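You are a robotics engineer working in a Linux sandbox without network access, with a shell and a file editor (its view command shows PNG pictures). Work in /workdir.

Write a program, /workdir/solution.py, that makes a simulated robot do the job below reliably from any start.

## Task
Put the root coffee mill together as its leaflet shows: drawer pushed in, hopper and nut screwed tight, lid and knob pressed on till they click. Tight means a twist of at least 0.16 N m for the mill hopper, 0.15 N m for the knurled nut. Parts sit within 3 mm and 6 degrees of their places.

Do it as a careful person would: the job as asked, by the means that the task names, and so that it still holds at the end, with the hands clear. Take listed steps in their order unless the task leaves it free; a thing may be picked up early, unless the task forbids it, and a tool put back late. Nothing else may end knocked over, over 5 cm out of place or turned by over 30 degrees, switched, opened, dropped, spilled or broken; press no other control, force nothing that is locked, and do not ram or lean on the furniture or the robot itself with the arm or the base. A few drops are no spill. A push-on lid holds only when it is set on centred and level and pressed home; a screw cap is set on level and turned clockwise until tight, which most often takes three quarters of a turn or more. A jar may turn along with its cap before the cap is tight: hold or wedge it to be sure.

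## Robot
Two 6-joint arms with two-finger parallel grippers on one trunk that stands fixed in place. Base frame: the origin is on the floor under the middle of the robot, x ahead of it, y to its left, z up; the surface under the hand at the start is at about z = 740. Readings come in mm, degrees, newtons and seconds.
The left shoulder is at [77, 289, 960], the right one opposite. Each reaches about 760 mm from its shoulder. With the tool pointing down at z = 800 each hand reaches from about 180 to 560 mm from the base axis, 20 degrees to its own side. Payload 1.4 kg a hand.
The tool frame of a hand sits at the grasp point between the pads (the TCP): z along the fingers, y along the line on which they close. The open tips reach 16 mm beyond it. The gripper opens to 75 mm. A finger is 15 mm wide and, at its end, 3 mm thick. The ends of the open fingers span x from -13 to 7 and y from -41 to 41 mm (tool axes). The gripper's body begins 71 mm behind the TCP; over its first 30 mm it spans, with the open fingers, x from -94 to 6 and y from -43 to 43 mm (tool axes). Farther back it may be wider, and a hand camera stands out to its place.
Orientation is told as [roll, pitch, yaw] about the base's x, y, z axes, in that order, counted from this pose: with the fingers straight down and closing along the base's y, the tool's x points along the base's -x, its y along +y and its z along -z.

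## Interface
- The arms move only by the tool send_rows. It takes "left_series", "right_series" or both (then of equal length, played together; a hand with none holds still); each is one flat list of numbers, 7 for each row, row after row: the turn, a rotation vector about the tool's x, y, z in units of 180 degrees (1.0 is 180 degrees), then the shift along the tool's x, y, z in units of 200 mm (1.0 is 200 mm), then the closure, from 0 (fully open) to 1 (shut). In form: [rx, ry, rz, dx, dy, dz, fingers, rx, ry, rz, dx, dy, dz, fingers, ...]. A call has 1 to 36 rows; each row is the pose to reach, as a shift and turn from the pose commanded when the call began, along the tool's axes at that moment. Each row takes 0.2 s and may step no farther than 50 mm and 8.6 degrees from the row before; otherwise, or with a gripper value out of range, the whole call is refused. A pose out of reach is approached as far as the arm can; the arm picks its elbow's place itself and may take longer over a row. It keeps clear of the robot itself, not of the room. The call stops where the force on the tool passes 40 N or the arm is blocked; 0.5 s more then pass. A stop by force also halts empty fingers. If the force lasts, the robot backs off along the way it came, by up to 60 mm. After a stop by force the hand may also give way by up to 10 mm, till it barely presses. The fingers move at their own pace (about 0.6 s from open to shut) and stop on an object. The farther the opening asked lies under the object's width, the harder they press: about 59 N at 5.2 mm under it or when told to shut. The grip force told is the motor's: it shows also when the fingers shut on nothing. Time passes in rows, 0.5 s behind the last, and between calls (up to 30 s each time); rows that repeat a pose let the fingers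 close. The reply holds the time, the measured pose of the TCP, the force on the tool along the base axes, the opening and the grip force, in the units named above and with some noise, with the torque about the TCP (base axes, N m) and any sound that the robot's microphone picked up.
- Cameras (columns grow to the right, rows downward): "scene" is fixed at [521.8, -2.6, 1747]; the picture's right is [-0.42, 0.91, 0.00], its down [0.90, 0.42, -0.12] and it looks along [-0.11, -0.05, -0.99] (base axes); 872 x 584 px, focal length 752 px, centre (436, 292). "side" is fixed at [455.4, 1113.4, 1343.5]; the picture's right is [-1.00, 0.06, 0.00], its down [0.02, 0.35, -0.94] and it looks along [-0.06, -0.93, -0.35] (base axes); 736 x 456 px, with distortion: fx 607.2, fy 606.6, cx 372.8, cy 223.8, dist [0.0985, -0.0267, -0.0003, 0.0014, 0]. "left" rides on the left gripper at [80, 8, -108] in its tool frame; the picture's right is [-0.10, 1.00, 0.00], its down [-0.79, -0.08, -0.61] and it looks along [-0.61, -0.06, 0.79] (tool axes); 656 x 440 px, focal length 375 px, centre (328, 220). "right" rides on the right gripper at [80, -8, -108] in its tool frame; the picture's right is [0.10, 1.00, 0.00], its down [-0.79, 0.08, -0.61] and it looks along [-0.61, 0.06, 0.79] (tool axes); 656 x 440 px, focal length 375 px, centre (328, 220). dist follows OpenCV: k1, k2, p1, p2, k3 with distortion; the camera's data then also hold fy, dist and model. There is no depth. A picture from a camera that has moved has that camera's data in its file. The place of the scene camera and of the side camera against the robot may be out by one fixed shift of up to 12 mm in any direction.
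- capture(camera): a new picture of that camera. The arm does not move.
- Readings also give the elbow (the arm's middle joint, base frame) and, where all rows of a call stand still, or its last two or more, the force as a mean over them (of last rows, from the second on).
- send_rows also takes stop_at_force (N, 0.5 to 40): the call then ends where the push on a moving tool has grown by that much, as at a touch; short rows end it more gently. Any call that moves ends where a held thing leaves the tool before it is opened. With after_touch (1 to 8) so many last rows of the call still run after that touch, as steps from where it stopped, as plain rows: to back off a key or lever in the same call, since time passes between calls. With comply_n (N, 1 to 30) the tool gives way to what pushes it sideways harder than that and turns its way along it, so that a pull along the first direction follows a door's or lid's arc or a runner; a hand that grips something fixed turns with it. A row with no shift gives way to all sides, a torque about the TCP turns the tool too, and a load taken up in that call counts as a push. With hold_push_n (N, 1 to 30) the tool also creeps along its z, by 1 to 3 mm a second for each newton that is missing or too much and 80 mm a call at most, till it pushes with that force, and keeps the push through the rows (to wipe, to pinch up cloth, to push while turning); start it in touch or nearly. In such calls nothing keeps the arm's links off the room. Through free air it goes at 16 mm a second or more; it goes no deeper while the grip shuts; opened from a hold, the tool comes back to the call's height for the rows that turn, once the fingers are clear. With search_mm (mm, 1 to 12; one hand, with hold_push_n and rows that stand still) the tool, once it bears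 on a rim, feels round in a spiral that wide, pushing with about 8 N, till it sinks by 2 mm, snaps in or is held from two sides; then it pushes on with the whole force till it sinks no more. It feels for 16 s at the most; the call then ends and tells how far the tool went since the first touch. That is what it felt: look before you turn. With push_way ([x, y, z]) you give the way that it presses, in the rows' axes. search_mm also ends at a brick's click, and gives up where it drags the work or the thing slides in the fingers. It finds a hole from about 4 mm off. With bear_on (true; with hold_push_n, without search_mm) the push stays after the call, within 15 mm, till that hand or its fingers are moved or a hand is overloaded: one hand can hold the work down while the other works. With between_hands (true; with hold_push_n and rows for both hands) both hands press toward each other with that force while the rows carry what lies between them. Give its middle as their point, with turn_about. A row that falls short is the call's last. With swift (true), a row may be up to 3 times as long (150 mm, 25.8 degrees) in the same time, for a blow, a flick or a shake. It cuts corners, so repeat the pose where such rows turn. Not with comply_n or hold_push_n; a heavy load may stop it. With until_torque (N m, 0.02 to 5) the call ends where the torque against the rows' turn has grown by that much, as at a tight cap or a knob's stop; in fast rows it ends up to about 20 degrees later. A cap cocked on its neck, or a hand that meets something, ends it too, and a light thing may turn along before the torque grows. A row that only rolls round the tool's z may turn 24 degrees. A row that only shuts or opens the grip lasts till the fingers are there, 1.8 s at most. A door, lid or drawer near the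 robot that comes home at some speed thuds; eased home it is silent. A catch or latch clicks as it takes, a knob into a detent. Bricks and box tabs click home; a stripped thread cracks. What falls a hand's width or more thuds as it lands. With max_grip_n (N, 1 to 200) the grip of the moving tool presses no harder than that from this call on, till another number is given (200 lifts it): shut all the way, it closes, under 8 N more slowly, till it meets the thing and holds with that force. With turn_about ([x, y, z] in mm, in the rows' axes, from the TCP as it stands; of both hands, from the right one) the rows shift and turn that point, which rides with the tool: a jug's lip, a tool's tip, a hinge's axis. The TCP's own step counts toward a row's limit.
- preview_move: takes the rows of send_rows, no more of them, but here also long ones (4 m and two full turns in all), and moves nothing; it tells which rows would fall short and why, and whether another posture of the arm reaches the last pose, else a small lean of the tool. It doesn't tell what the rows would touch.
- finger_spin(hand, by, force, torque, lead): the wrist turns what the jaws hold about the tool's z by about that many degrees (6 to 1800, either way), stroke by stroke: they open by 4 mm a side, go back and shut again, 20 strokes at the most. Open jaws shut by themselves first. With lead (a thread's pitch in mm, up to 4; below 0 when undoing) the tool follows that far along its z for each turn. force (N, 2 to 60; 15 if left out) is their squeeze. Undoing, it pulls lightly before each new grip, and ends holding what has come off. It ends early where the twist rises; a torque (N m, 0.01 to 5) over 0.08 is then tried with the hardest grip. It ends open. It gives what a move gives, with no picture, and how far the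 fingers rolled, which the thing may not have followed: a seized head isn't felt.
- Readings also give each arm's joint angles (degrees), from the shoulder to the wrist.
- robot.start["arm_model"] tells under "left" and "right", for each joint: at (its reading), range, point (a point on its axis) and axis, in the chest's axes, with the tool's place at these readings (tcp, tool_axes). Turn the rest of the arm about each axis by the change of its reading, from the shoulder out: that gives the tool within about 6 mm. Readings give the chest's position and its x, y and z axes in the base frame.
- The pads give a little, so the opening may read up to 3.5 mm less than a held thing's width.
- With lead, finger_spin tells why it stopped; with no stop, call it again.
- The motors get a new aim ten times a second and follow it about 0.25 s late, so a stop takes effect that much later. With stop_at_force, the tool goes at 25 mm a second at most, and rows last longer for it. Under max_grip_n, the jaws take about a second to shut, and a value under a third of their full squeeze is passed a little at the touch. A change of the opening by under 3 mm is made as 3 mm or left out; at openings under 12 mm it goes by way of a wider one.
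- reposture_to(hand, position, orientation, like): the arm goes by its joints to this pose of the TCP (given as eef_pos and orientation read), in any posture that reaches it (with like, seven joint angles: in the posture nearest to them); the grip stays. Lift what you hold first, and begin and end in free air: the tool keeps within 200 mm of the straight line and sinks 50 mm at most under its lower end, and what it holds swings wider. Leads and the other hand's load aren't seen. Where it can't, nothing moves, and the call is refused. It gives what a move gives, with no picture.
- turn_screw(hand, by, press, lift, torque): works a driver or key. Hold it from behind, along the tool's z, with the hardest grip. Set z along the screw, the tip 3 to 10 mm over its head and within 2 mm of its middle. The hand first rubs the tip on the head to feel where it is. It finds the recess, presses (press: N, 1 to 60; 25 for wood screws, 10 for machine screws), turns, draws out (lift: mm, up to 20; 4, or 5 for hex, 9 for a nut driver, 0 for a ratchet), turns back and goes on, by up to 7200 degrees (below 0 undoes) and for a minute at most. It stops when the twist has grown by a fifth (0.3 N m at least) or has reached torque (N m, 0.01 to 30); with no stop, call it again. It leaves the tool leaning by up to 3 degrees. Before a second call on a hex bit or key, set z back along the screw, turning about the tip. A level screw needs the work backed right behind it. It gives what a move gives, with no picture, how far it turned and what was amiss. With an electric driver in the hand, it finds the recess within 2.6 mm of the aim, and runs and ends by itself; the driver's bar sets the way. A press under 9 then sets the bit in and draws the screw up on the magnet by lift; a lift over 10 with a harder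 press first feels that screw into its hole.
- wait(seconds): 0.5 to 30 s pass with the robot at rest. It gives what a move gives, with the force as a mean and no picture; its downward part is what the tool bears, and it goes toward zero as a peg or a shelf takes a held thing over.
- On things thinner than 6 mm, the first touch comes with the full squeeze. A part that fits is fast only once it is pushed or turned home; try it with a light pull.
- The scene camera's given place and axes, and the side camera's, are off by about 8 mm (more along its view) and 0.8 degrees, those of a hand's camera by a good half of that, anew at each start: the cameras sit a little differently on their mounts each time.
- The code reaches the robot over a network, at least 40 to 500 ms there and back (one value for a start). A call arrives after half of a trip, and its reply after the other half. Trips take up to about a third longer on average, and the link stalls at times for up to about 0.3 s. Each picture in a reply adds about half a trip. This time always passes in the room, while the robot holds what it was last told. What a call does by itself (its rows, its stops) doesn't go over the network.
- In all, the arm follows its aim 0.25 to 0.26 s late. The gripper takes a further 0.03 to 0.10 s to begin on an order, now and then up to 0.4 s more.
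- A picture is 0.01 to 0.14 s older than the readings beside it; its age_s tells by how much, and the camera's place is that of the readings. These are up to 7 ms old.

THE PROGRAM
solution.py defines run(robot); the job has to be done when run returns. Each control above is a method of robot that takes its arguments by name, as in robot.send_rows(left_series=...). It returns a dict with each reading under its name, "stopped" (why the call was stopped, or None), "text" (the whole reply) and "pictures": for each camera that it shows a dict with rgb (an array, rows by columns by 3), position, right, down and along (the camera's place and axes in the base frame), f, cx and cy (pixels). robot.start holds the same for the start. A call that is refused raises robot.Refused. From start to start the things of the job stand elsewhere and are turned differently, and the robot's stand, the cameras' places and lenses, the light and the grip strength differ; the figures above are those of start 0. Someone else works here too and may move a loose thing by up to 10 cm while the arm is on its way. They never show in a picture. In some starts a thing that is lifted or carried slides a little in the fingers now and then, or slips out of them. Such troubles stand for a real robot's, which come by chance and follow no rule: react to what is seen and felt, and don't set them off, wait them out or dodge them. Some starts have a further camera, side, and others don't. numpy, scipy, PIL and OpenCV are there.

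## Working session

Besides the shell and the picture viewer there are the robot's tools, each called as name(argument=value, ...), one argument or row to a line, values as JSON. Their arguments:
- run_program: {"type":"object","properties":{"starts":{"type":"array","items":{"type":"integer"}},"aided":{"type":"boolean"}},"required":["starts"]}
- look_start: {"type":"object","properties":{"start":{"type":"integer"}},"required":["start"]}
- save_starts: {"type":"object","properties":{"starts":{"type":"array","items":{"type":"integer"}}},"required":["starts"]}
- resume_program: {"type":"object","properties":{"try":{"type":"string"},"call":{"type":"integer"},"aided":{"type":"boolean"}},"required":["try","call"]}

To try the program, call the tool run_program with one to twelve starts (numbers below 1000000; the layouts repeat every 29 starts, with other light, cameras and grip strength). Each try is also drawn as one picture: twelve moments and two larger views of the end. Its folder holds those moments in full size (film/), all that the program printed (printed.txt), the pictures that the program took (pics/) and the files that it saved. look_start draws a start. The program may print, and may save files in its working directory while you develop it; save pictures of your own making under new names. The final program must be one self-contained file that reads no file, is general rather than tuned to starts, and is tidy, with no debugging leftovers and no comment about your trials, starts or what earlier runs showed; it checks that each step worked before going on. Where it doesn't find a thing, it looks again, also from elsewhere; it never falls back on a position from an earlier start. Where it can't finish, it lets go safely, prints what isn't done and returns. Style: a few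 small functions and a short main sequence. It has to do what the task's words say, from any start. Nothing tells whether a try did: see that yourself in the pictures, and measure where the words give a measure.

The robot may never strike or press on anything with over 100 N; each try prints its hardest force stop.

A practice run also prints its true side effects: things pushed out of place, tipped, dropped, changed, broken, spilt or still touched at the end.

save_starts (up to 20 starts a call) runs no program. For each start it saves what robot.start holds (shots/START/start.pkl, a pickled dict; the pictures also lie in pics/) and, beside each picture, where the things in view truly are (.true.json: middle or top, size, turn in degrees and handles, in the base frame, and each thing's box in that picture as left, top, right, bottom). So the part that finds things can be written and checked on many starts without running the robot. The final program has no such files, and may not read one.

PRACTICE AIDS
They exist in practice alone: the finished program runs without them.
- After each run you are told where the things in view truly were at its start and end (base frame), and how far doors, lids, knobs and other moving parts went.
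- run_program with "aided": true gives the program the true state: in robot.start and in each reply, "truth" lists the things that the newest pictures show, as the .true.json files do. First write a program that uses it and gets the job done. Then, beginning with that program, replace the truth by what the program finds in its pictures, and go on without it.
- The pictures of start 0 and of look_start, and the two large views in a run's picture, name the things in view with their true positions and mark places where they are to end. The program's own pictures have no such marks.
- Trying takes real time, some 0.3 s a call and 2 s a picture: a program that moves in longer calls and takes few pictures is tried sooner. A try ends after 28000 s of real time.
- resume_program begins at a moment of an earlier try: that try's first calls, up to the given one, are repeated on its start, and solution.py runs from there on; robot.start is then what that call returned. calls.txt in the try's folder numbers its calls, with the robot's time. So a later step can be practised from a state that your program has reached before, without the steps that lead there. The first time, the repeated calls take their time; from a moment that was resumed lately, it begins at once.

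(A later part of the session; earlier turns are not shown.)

```bash
cd /workdir; cat src/4_arm.py; cat src/5_bench.py
```

```text
# ---------------------------------------------------------------- the arms

ROW_LIMIT = np.array([45.0, 8.0])
STIFFNESS = np.array([80, 80, 80, 10, 10, 10.0])    # N m per radian
# How far the arm may be from its readings: six joint offsets and the shift of its base.
ERROR_SPREAD = np.array([2, 2, 2, 2, 2, 2, 15, 15, 3.0])


def jacobian(function, x):
    """How a pose follows the entries of x, in base axes."""
    return difference(function(x + 1e-3 * np.eye(len(x))), function(x)).T / 1e-3


def step_sizes(poses):
    """Length and turn of each step of a path."""
    steps = to_vector(inv(poses[:-1]) @ poses[1:])
    return np.c_[norm(steps[:, :3], axis=1), norm(steps[:, 3:], axis=1)]


def sag(q):
    """How far the command has to lie beyond the joints to hold them at these angles."""
    upper_arm, hand = np.sin(np.radians([q[..., 1], q[..., 1:4].sum(-1)]))[..., None]
    return upper_arm * (0, -0.66, 0, 0, 0, 0) + hand * (0, 0, 0, -0.5, 0, 0) + (0, 0.15, -0.25, 0.15, 0, 0)


def resample(path, marks, places):
    return np.stack([np.interp(places, marks, joint) for joint in path.T], -1)


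class Arm:
    """An arm with its readings, the estimate of its errors, and moves that make up for its friction."""

    def __init__(self, robot, side):
        self.robot, self.side = robot, side
        self.errors, self.doubt = np.zeros(len(ERROR_SPREAD)), np.diag(ERROR_SPREAD ** 2)
        self.closure, self.mount, self.clicks = 0.0, MOUNT[side], 0
        self.read(robot.start)
        self.seen_at = self.command = self.q
        self.command_doubt, self.cut_short, self.mishaps = 0.1, None, []
        self.other, self.caution = None, np.zeros(6)

    def read(self, reply):
        side = self.side
        sign = 1 if side == 'right' else -1
        q = np.delete(reply[side + '_joint angles'], 2) * (sign, 1, 1, 1, -sign, sign) + (0, 0, 0, 0, 90 * sign, 0)
        follow = jacobian(lambda angles: forward(side, angles), q)[:3]
        missing = reply[side + '_eef_pos'] - forward(side, q)[:3, 3]
        self.q = q + follow.T @ np.linalg.solve(follow @ follow.T + np.eye(3), missing)
        self.gap, self.twist, self.reply = reply[side + '_finger_gap'], reply[side + '_ft_torque'][2], reply
        self.clicks += any(sound in str(reply.get('heard')) for sound in ('snap', 'click'))

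    def pose_at(self, q, errors=None):
        """True TCP pose at these joint readings."""
        errors = self.errors if errors is None else errors
        return shift(*errors[..., 6:9].T) @ forward(self.side, q + errors[..., :6])

    def limb_points(self, q):
        q = q + self.errors[:6]
        points = apply(forearm(self.side, q), FOREARM_POINTS), apply(wrist(self.side, q), MOTOR_POINTS)
        return np.concatenate(points, -2) + self.errors[6:9]

    def joints_for(self, poses):
        return inverse(self.side, shift(*-self.errors[6:9]) @ poses) - self.errors[:6]

    @property
    def pose(self):
        return self.pose_at(self.q)

    @property
    def rest(self):
        """The command that keeps the arm where it is."""
        return self.q + sag(self.q)

    @property
    def limits(self):
        """The range of the readings. A joint that truly lies beyond its reading meets its stop earlier."""
        beyond = 1.7 * self.errors[:6]
        return JOINT_LOW + np.maximum(-beyond, 0) + self.caution, JOINT_HIGH - np.maximum(beyond, 0) - self.caution

    def room_to_limits(self, q):
        low, high = self.limits
        return np.minimum(q - low, high - q).min(-1)

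    def play(self, aims, **options):
        """Commands joint angles, one row each unless they lie too far apart. Tells why if the call is cut short."""
        aims = np.vstack([self.command, aims])
        marks = np.r_[0, np.cumsum(np.ceil((step_sizes(forward(self.side, aims)) / ROW_LIMIT).max(1) + 1e-6))]
        poses = forward(self.side, resample(aims, marks, np.arange(marks[-1] + 1)))
        self.command = aims[-1]
        for begin in range(0, len(poses) - 1, 36):
            moves = to_vector(inv(poses[begin]) @ poses[begin + 1:begin + 37])
            rows = np.c_[moves[:, 3:] / 180, moves[:, :3] / 200, np.full(len(moves), self.closure)]
            reply = self.robot.send_rows(**{self.side + '_series': rows.ravel().tolist()}, **options)
            self.read(reply)
            self.other.read(reply)
            if reply['stopped'] or 'out of reach' in reply['text']:
                for arm in (self, self.other) if reply['stopped'] else (self,):
                    arm.command, arm.command_doubt = arm.rest, 4.0
                self.caution[3:] = min(self.caution[3] + 3 * ('at its end' in reply['text']), 12)
                self.cut_short = reply['stopped'] or 'out of reach'
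                return self.cut_short
        return None

    def tremor(self, rows):
        """A fading to and fro of the command, about as wide as the joints' friction, which keeps them from sticking."""
        reach = norm(self.pose[:2, 3] - SHOULDER[self.side][:2])
        fading = np.interp(np.arange(rows), (rows - 13, rows - 2, rows - 1), (1.3, 0.9, 0))
        signs = (-1.0) ** (np.arange(rows)[::-1] + 1 >> 1)
        return np.outer(fading * signs, (0.35, 0.5 + 0.0021 * reach, -0.95, 0.85, 0.75, 0.55))

    def follow(self, path, speed=30.0, free=True):
        """Follows joint angles at so many mm a row. A move that ends free shows where the command truly is."""
        if self.cut_short and not self.play(self.command + self.tremor(10)):
            self.command, self.cut_short = self.rest, None
        path = np.vstack([self.command, path + sag(np.array(path))])
        path = resample(path, np.arange(len(path)), np.linspace(0, len(path) - 1, 4 * len(path) - 3))
        marks = np.r_[0, np.cumsum((step_sizes(forward(self.side, path)) / (speed, speed / 4.5)).max(1) + 1e-6)]
        count = int(marks[-1]) + 2
        pace = np.r_[np.minimum(np.minimum(np.arange(count), np.arange(count)[::-1]) + 1, 3), np.zeros(12)]
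        aims = resample(path, marks, marks[-1] * np.cumsum(pace) / pace.sum())
        rows = len(aims) if speed < 15 else 13
        aims[-rows:] += self.tremor(rows)
        if self.play(aims):
            raise Trouble(f'the {self.side} arm did not arrive: {self.cut_short}')
        self.command_doubt += 0.03 ** 2 + (0.005 * abs(path[-1] - path[0]).max()) ** 2
        if free:
            miss = self.rest - self.command
            self.command_doubt += 0.3 * max(np.mean(miss ** 2) - 0.3 ** 2, 0)
            share = self.command_doubt / (self.command_doubt + 0.3 ** 2)
            self.command, self.command_doubt = self.command + share * miss, (1 - share) * self.command_doubt

    def move(self, goal, point=np.eye(4), speed=8.0, free=True):
        """Moves a frame on the tool straight to a goal."""
        start = self.pose @ point
        way = to_vector(inv(start) @ goal)
        poses = np.array([start @ from_vector(way * share) for share in np.linspace(0.2, 1, 5)])
        path = self.joints_for(poses @ inv(point))
        if self.room_to_limits(path[-1]) < -3:
            raise Trouble(f'a pose is out of reach of the {self.side} arm')
        self.follow(path, speed, free)

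    def trunk_overlap(self, pose):
        """How far a TCP pose lies within the zone before the robot's shelf from which it cannot rise straight."""
        return max(230 - pose[0, 3] + self.errors[6], 0) * (pose[2, 3] < 920 and abs(pose[1, 3]) < 450)

    def raised(self, pose, heights, elbow=38):
        """Joint angles with a pose lifted by these heights: off the trunk, and drawn in where the elbow gets too straight."""
        outward, heights = pose[:2, 3] - SHOULDER[self.side][:2], np.array(heights)[:, None]
        pull = -np.outer(outward / norm(outward), np.arange(0, 300, 2))
        push = np.clip(0.7 * heights, 0, self.trunk_overlap(pose))
        q = self.joints_for(shift(pull[0] + push, pull[1], heights) @ pose)
        elbow = max(min(self.joints_for(pose)[2] - 0.1, elbow), JOINT_LOW[2] + 3)
        return np.clip(q[np.arange(len(q)), (q[..., 2] >= elbow).argmax(1)], *self.limits)

    def lift(self, height, over=None):
        """Rises slowly to a height over a pose, by default the present one."""
        over = self.pose if over is None else over
        self.follow(self.raised(over, np.linspace((self.pose - over)[2, 3], height, 6)[1:], 0), speed=8)

    def is_at(self, goal, within, point=np.eye(4)):
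        """Whether a frame on the tool is at a goal: sideways, in height and in angle."""
        error = difference(goal, self.pose @ point)
        return norm(error[:2]) < within[0] and abs(error[2]) < within[1] and norm(error[3:]) < within[2]

    def settle(self, goal, within):
        """Moves to a goal till the hand is there. One that stays too high rests on something, and must not bear down."""
        too_high = 0
        for count, slack in enumerate((1, 1, 1, 1, 1.6, 1.6)):
            if self.is_at(goal, slack * np.array(within)):
                return
            self.move(goal)
            too_high += max((self.pose - goal)[2, 3], 0)
            if count and not self.is_at(goal, (8, 12 if too_high < 19 else 3.5, 6)):
                self.command_doubt = 4.0
                raise Trouble(f'the {self.side} hand is held up')

    def preload(self, force, point=np.eye(4)):
        """How far the command must lie beyond the joints for a frame on the tool to push with a force."""
        levers = jacobian(lambda q: self.pose_at(q) @ point, self.q)[:3] * np.degrees(1e-3)
        return np.degrees(force @ levers / STIFFNESS)

    def lean(self, force, point):
        """Pushes with a frame on the tool, trembling so that it does not stick."""
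        if self.play(self.rest + self.preload(force, point) + self.tremor(12)):
            raise Trouble(f'the {self.side} arm was stopped: {self.cut_short}')

    def relax(self):
        """Takes the strain out of a hand that is in touch."""
        self.play(np.linspace(self.command, self.rest, 4)[1:])

    def set_gap(self, gap, **options):
        self.closure = float(np.clip(1 - gap / 75, 0, 1))
        self.play([self.command] * 2, **options)

    def reluctance(self, poses):
        """A cost for TCP poses that are like those at which something went wrong."""
        return sum(4 * np.exp(-((poses - pose)[..., :3, :] ** 2).sum(-2) @ (12, 12, 12, 60.0 ** -2))
                   for pose in self.mishaps)

    def look(self):
        """A picture of the hand camera, placed by the present estimate."""
        view = HandView(self.robot.capture(camera=self.side)['pictures'][self.side], self.mount, self.gap)
        view.pose = self.pose @ self.mount
        return view

    def calibrate_camera(self):
        """Finds how the camera sits on the hand from the outline of the fingers."""
        view = View(self.robot.capture(camera=self.side)['pictures'][self.side], MOUNT[self.side])
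        edges = np.vstack([line(a, b) for finger in fingers(self.gap) for a, b in zip(finger[:5], finger[1:6])])
        found = fit(view, edges, np.eye(4), spread(4.5, 3, 5.5, 0.25, 0.25, 0.25))
        self.mount = inv(found.pose) @ MOUNT[self.side]
        return found.support

    def appearance(self, pose):
        """How a thing at this pose seems to move with each of the arm's errors."""
        moved = self.pose @ inv(self.pose_at(self.q, self.errors + 1e-3 * np.eye(len(self.errors)))) @ pose
        return to_vector(inv(pose) @ moved).T / 1e-3

    def doubt_of(self, pose):
        follow = self.appearance(pose)
        return follow @ self.doubt @ follow.T

    def observe(self, view, shape, pose, freedom, others=(), guess=None, least=0.3):
        """Fits a thing that is at this pose but for its freedom, and corrects the errors, the view and that pose.

        Returns None if the picture does not confirm the thing.
        """
        travelled, self.seen_at = min(abs(self.q - self.seen_at).max(), 60), self.q
        self.doubt[:6, :6] += np.eye(6) * (0.07 ** 2 + (0.01 * travelled) ** 2)
        found = fit(view, shape, pose if guess is None else guess, self.doubt_of(pose) + freedom, others)
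        if found.support < least:
            return None
        in_tool, start, offset = inv(self.pose) @ found.pose, self.errors, np.zeros(6)
        noise = inv(found.certainty / 3 + 1e-4 * np.eye(6))
        for _ in range(3):
            follow, now = self.appearance(pose), pose @ from_vector(offset)
            gain = inv(follow @ self.doubt @ follow.T + freedom + noise)
            miss = to_vector(inv(now) @ self.pose @ in_tool) + follow @ (self.errors - start) + offset
            self.errors, offset = start + self.doubt @ follow.T @ gain @ miss, freedom @ gain @ miss
        self.doubt -= self.doubt @ follow.T @ gain @ follow @ self.doubt
        view.pose = self.pose @ self.mount
        return pose @ from_vector(offset)


# ---------------------------------------------------------------- what is where

KEYED = ('drawer', 'crank')    # the other parts are round
PERIOD = {'drawer': 360, 'crank': 360, 'spindle': 90}    # the spindle stands in a square block
MILL_FROM_ABOVE = BODY[:1] + LUGS + BODY[1:]
MILL_BLOCK = [BODY[0], Box('wood', (-50, 50), (-50, 50), (0, 80)), BODY[-1], *LUGS]
CRANK_WALL = [Box('iron', (10, 74), (-6.2, 6.2), (-153, 1)), *SHAPES['crank']]
STANDING, IN_BLOCK = {**SHAPES, 'spindle': BLOCK + [Round('steel', (30, 105), (5, 4))]}, shift(z=2)
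# How parts can come to lie, as (roll, dip).
STANCES = {'drawer': [(0, 0), (90, 0), (180, 0), (-90, 0), (0, -90)], 'crank': [(0, 0), (90, 0), (180, 13), (-90, 0)],
           'spindle': [(0, 0), (0, 95), (0, 78)], 'spacer': [(0, 0), (0, 90)],
           'burr': [(0, 0), (0, 90), (0, 180)], 'hopper': [(0, 0), (0, 90), (0, 180)]}
# Where the parts belong, in the mill's frame.
HOMES = {'drawer': shift(19, 0, 11.2), 'spindle': shift(z=64.2), 'burr': shift(z=80), 'hopper': shift(z=80),
         'lid': shift(z=125), 'spacer': shift(z=142.7), 'crank': upright(0, 0, 152.8, 90), 'nut': shift(z=161),
         'knob': shift(0, PIN, 160.5)}


def yaws(period=360, step=15):
    return spin('z', np.arange(0, period or 1, step))


def stances(name):
    """All ways in which a part can lie on the table."""
    turns = []
    for roll, dip in STANCES.get(name, [(0, dip) for dip in range(0, 181, 30)]):
        count = 18 if name in KEYED or name == 'spindle' and dip else max(1, round(14 * np.sin(np.radians(dip))))
        turns.append(yaws(360, 360 / count) @ spin('x', roll) @ spin('y', dip))
    return np.concatenate(turns)


def tumbling(name, pose, place, turn):
    """Freedom of a part that may tip over on the table, in its own axes."""
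    follow = np.eye(6)
    follow[:3] = np.c_[pose[:3, :3].T, -np.radians(np.cross(np.eye(3), middle_of(SHAPES[name]))).T]
    return follow @ spread(place, place, place / 3, turn, turn, turn if name in KEYED else 0.01) @ follow.T


def on_table(name, pose, place, turn):
    """Freedom of a part on the table."""
    if stands(pose):
        return spread(place, place, 0.2, 0.1, 0.1, turn if name in PERIOD else 0.01)
    return tumbling(name, pose, place, turn)


def centre(name, pose):
    return apply(pose, [middle_of(SHAPES[name])])[0]


def table_room(poses, hand):
    """Spare room under the hand at these TCP poses; the fingertips may touch the table."""
    local, needed = hand
    return (poses[..., 2, :3] @ local.T + poses[..., 2, 3:] - TABLE - needed)[..., local[:, 2] < 0].min(-1)


def teeth(view, pose, others):
    """Evidence that the burr's teeth show at the top of this pose and not at its bottom, from -2 to 2."""
    evidence, angle = 0, np.linspace(0, 2 * np.pi, 144, endpoint=False)
    for sign, z in ((1, 15.6), (-1, 0)):
        rings = np.array([apply(pose, circle(radius, z, count=144)[:, :3]) for radius in (13, 14, 15)])
        facing = sign * pose[:3, 2] @ (view.pose[:3, 3] - pose[:3, 3]) / norm(view.pose[:3, 3] - pose[:3, 3])
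        if facing > 0.25 and (view.sees(rings[1]) & ~hidden(rings[1], view.pose[:3, 3], others)).mean() > 0.5:
            light = np.log(view.sample(view.rgb.mean(2), view.pixels(rings)) + 10)
            ripple = abs(light @ np.exp(1j * TEETH * angle)).max() / 72
            evidence += sign * np.clip(ripple / 0.14 - 1, -1, 1)
    return evidence


def rank(name, view, options, others, turn, touched):
    """Fits a part on the table from each (score, pose, ...); gives (score, pose, support), best first.

    A part that the hands have not touched most likely stands.
    """
    shape, ranked = SHAPES[name], []
    for score, pose, *_ in options:
        found = fit(view, shape, likeness(view, shape, pose, 14)[1], tumbling(name, pose, 3, turn), others)
        middle = centre(name, found.pose)
        level = centre(name, resting(shape, middle, found.pose))[2]
        pose = resting(shape, view.on_level(view.pixels(middle[None]), level)[0], found.pose)
        score += (found.support - 0.22) * found.count * (1 if not stands(pose) else 1.1 if touched else 2.5)
        score += 40 * teeth(view, found.pose, others) if name == 'burr' else 0
        ranked.append((score, pose, found.support))
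    return sorted(ranked, key=first, reverse=True)


def likely_stances(name, view, place):
    """(score, pose) for the ways in which a part may lie at a place: those that match its colours, and the level ones."""
    shape = SHAPES[name]
    matches = sorted((likeness(view, shape, pose, 10) for pose in resting(shape, place, stances(name))), key=first)
    return [(0, pose) for k, (_, pose) in enumerate(matches[::-1]) if k < 24 or name not in KEYED and abs(pose[2, 2]) > 0.99]


def holds_spindle(view, block):
    freedom = spread(0.7, 0.7, 0.5, 0.7, 0.7, 0.1)
    return fit(view, SHAPES['spindle'], block @ IN_BLOCK, freedom, [(BLOCK, block)]).support > 0.22


def find_mill(views):
    """Its drawer side is the one toward the robot."""
    for view in views:
        for score, mill in search(view, MILL_FROM_ABOVE, (480, 0), 560, yaws(180))[:1]:
            if score > 0.3:
                return mill if mill[:2, 0] @ mill[:2, 3] < 0 else mill @ spin('z', 180)
    raise Trouble('the mill was not found')


def find_leaflet(view, mill):
    """The big bright sheet that leans back behind the mill."""
    light = cv2.GaussianBlur(np.log(view.rgb.mean(2) + 6), (0, 0), 1)
    bright = (light > np.median(light[view.colours()['table'] > 0.8]) + 0.35).astype(np.float32)
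    bright = cv2.GaussianBlur(bright, (0, 0), 3) - 0.4
    sheet = np.array([(0, y, z) for y in range(-200, 201, 25) for z in range(10, 297, 28)])
    border = np.array([(0, y, -14) for y in range(-200, 201, 10)]
                      + [(0, y, z) for y in (-224, 224) for z in range(10, 297, 15)])
    best = mill @ shift(-200)
    for step, count in ((20, 12), (5, 3)):
        offsets = step * np.arange(-count, count + 1)
        x, y, yaw = (grid.ravel() for grid in np.meshgrid(offsets, offsets, step * np.arange(-4, 5) / 4))
        poses = best @ shift(x, y) @ spin('z', yaw)
        inside, outside = (view.sample(bright, view.pixels(apply(poses @ LEAFLET_LEAN, points))).mean(1)
                           for points in (sheet, border))
        best = poses[np.argmax(inside - 0.5 * outside)]
    corners = [(0, -210, 0), (0, 210, 0), (0, 210, 297), (0, -210, 297)]
    edges = np.vstack([line(a, b, 4) for a, b in zip(corners, np.roll(corners, 1, 0))])
    found = fit(view, edges, best @ LEAFLET_LEAN, spread(12, 10, 10, 0.5, 1, 3)).pose
    foot = view.on_level(view.pixels(found[None, :3, 3]), TABLE + LEAFLET_LEAN[2, 3])[0]
    return upright(*foot[:2], yaw=yaw_of(found)) @ LEAFLET_LEAN


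class Bench:
    """Poses of the mill, of its parts and of what stands around them. Doubtful parts have to be sought."""

    def __init__(self, overview, mill):
        self.overview, self.mill, self.leaflet, self.trunk = overview, mill, find_leaflet(overview, mill), TRUNK_POSE
        self.loose, self.fitted, self.block, self.guard = {}, {}, None, None
        self.doubtful, self.touched = set(SHAPES), set()
        self.survey(SHAPES)
        self.still = cv2.dilate(self.claimed(overview), np.ones((15, 15))) == 0    # pixels that never showed a part

    def put(self, name, pose):
        """Notes a part on the table; a standing spindle is in its block."""
        self.loose[name] = upright(*pose[:2, 3], yaw=yaw_of(pose)) if stands(pose) else pose
        if name == 'spindle' and stands(pose):
            self.block, self.loose[name] = self.loose[name], self.loose[name] @ IN_BLOCK
        self.doubtful.discard(name)

    def stayed(self, name, before):
        """Whether a loose part still has about this pose. One that has moved may also have tipped over."""
        moved = difference(self.loose[name], before)
        if norm(moved[:3]) > 12 and name != 'spindle':
            self.doubtful.add(name)
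        return norm(moved[:3]) <= 12 and abs(wrap(moved[5], PERIOD.get(name, 360))) < 15

    def home(self, name):
        """Where a part belongs now: the crank follows the spindle's square, and the knob the crank's pin."""
        home = self.mill @ HOMES[name]
        if name == 'crank' and 'spindle' in self.fitted:
            return upright(*home[:3, 3], yaw_of(self.fitted['spindle']))
        if name == 'knob' and 'crank' in self.fitted:
            return upright(*apply(self.fitted['crank'], [(PIN, 0, 22)])[0, :2], home[2, 3])
        return home

    def things(self, without=()):
        """(shape, pose) of everything that is known, by name."""
        things = {name: (SHAPES[name], pose) for name, pose in {**self.loose, **self.fitted}.items()}
        things.update(mill=(BODY + LUGS, self.mill), leaflet=(LEAFLET, self.leaflet), trunk=(TRUNK, self.trunk))
        if self.block is not None:
            things['block'] = BLOCK, self.block
        if self.guard is not None:
            things['guard'] = SHUT_HAND, self.guard.pose
        return {name: thing for name, thing in things.items() if name not in without}

    def assembly(self, names):
        """The mill with these fitted parts as one shape."""
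        return BODY + [Placed(SHAPES[name], inv(self.mill) @ self.fitted[name]) for name in names]

    def about_axis(self, angle):
        """A turn about the spindle."""
        return self.mill @ spin('z', angle) @ inv(self.mill)

    def distances(self, points, without=()):
        """Each thing's name with how far the points are from it; what lies under an overhang counts as solid."""
        flat = points.reshape(-1, 3)
        for name, (shape, pose) in self.things(without).items():
            shape = MILL_BLOCK if name == 'mill' else CRANK_WALL if name == 'crank' and name in self.fitted else shape
            corners = apply(pose, corners_of(shape))
            near = np.flatnonzero(flat[:, 2] < corners[:, 2].max() + 44)
            near = near[((flat[near] > corners.min(0) - 44) & (flat[near] < corners.max(0) + 44)).all(1)]
            local, distance = apply(inv(pose), flat[near]), np.full(len(flat), 60.0)
            distance[near] = np.min([distance[near]] + [solid.distance(local) for solid in shape], 0)
            yield name, distance.reshape(points.shape[:-1])

    def room(self, poses, hand, without=()):
        """Spare room between the hand at these TCP poses and each thing."""
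        room = {name: (distance - hand[1]).min(-1) for name, distance in self.distances(apply(poses, hand[0]), without)}
        return {**room, 'table': table_room(poses, hand)}

    def bare_spots(self):
        """Places on the table, the radius that is bare at each, and how far each is from its edge or foreign things."""
        view, steps = self.overview, np.arange(-400, 401, 4.0)
        grid = np.dstack([*np.meshgrid(self.mill[0, 3] + steps, self.mill[1, 3] + steps), np.full((201, 201), TABLE)])
        table = view.colours()['table'] > 0.4

        def radius(image, speck):
            area = view.sample(image.astype(np.uint8), view.pixels(grid))
            area = np.pad(cv2.morphologyEx(area, cv2.MORPH_CLOSE, np.ones((speck, speck))), 1)
            return 4 * cv2.distanceTransform(area, cv2.DIST_L2, 3)[1:-1:6, 1:-1:6].ravel()

        return grid[::6, ::6].reshape(-1, 3), radius(table, 3), radius(table | ~self.still, 7)

    def claimed(self, view, without=()):
        """The pixels of the things whose place is sure."""
        image = np.zeros_like(view.blind)
        for shape, pose in self.things([*without, *self.doubtful, 'trunk', 'leaflet']).values():
            paint(view, shape, pose, image)
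        return image

    def standing(self, view, name, near, radius):
        """Scores and poses of a doubtful part as it may stand in a view."""
        claimed = self.claimed(view, ['block'] * (name == 'spindle'))
        return search(view, STANDING[name], near, radius, yaws(PERIOD.get(name)), claimed)

    def survey(self, names):
        """Looks for these doubtful parts standing on the table; the likeliest finds claim their pixels first."""
        view = self.overview
        claimed = self.claimed(view, ['block'] * ('spindle' in names))
        finds = [(*find, name) for name in names for find in self.standing(view, name, self.mill[:2, 3], 440)]
        for score, pose, name in sorted(finds, key=first, reverse=True):
            drawn = silhouette(view, STANDING[name], pose)
            if score > 0.45 and name in self.doubtful and (claimed[drawn] > 0).mean() < 0.4:
                claimed |= drawn
                self.put(name, pose)

    def update(self, view):
        """Takes in a new scene picture, and looks anew for the parts whose pixels have changed."""
        changed, self.overview = view.changes(self.overview), view
        self.still &= cv2.dilate(cv2.erode(changed.astype(np.uint8), np.ones((3, 3))), np.ones((13, 13))) == 0
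        drawn = {name: silhouette(view, SHAPES[name], pose) for name, pose in self.loose.items()}
        moved = {name: pose for name, pose in self.loose.items()
                 if name not in self.doubtful and changed[drawn[name]].sum() > 0.2 * drawn[name].sum()}
        self.doubtful.update(moved)
        self.survey([name for name in moved if stands(moved[name])])
        for name, before in moved.items():
            self.stayed(name, before)

    def is_free(self, places):
        """Whether no thing whose place is sure takes up these places, or the table under them."""
        places = np.array([places, places * (1, 1, 0) + (TABLE + 4) * UP])
        unsure = [*self.doubtful] + ['block'] * ('spindle' in self.doubtful)
        return np.all([distance.min(0) > {'trunk': 20, 'leaflet': 10}.get(thing, 0)
                       for thing, distance in self.distances(places, unsure)], 0)

    def is_hidden(self, places):
        """Whether the scene camera has no clear view of these places."""
        view, points = self.overview, (places[:, None] + circle(8, 0, count=4)[:, :3]).reshape(-1, 3)
        things = [*self.things(self.doubtful).values(), (PARKED_ARMS, self.trunk)]
        return (hidden(points, view.pose[:3, 3], things) | ~view.sees(points)).reshape(-1, 4).any(1)

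    def has_changed(self, places):
        """Whether the scene camera has ever seen a part or a change at these places."""
        return self.overview.sample(self.still.astype(np.uint8), self.overview.pixels(places), outside=1)[:, 0] == 0

    def sightings(self, view, name, near, radius):
        """Up to two poses in which a view may show a doubtful part. One that never fell may be anywhere, but it stands."""
        touched, found = name in self.touched, {}
        finds = [] if touched else self.standing(view, name, near, radius)
        if touched or name != 'spindle':
            claimed = self.claimed(view) | (self.still if view is self.overview else 0)
            finds += search(view, SHAPES[name], near, radius, stances(name), claimed)
        for score, pose in sorted(finds, key=first, reverse=True):
            place = centre(name, pose)[None]
            likely = self.is_hidden(place) if touched else stands(pose)
            least = 0.2 if self.has_changed(place) else 0.3 if likely else 0.5 if stands(pose) else 1
            if score > least and self.is_free(place) and all(norm(place - other) > 15 for other in found):
                found[tuple(place[0])] = pose
        return list(found.values())[:2]

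    def hiding_places(self, near):
        """Free places around the mill, first those that the scene camera cannot see, and those near a point."""
        steps = np.arange(-320, 321, 20)
        places = apply(self.mill, [(x, y, 8) for x in steps for y in steps if np.hypot(x, y) < 330])
        places = places[self.is_free(places) & (places[:, 0] > 220)]
        return places[np.argsort(norm(places - near, axis=1) - 150 * self.is_hidden(places))]
```

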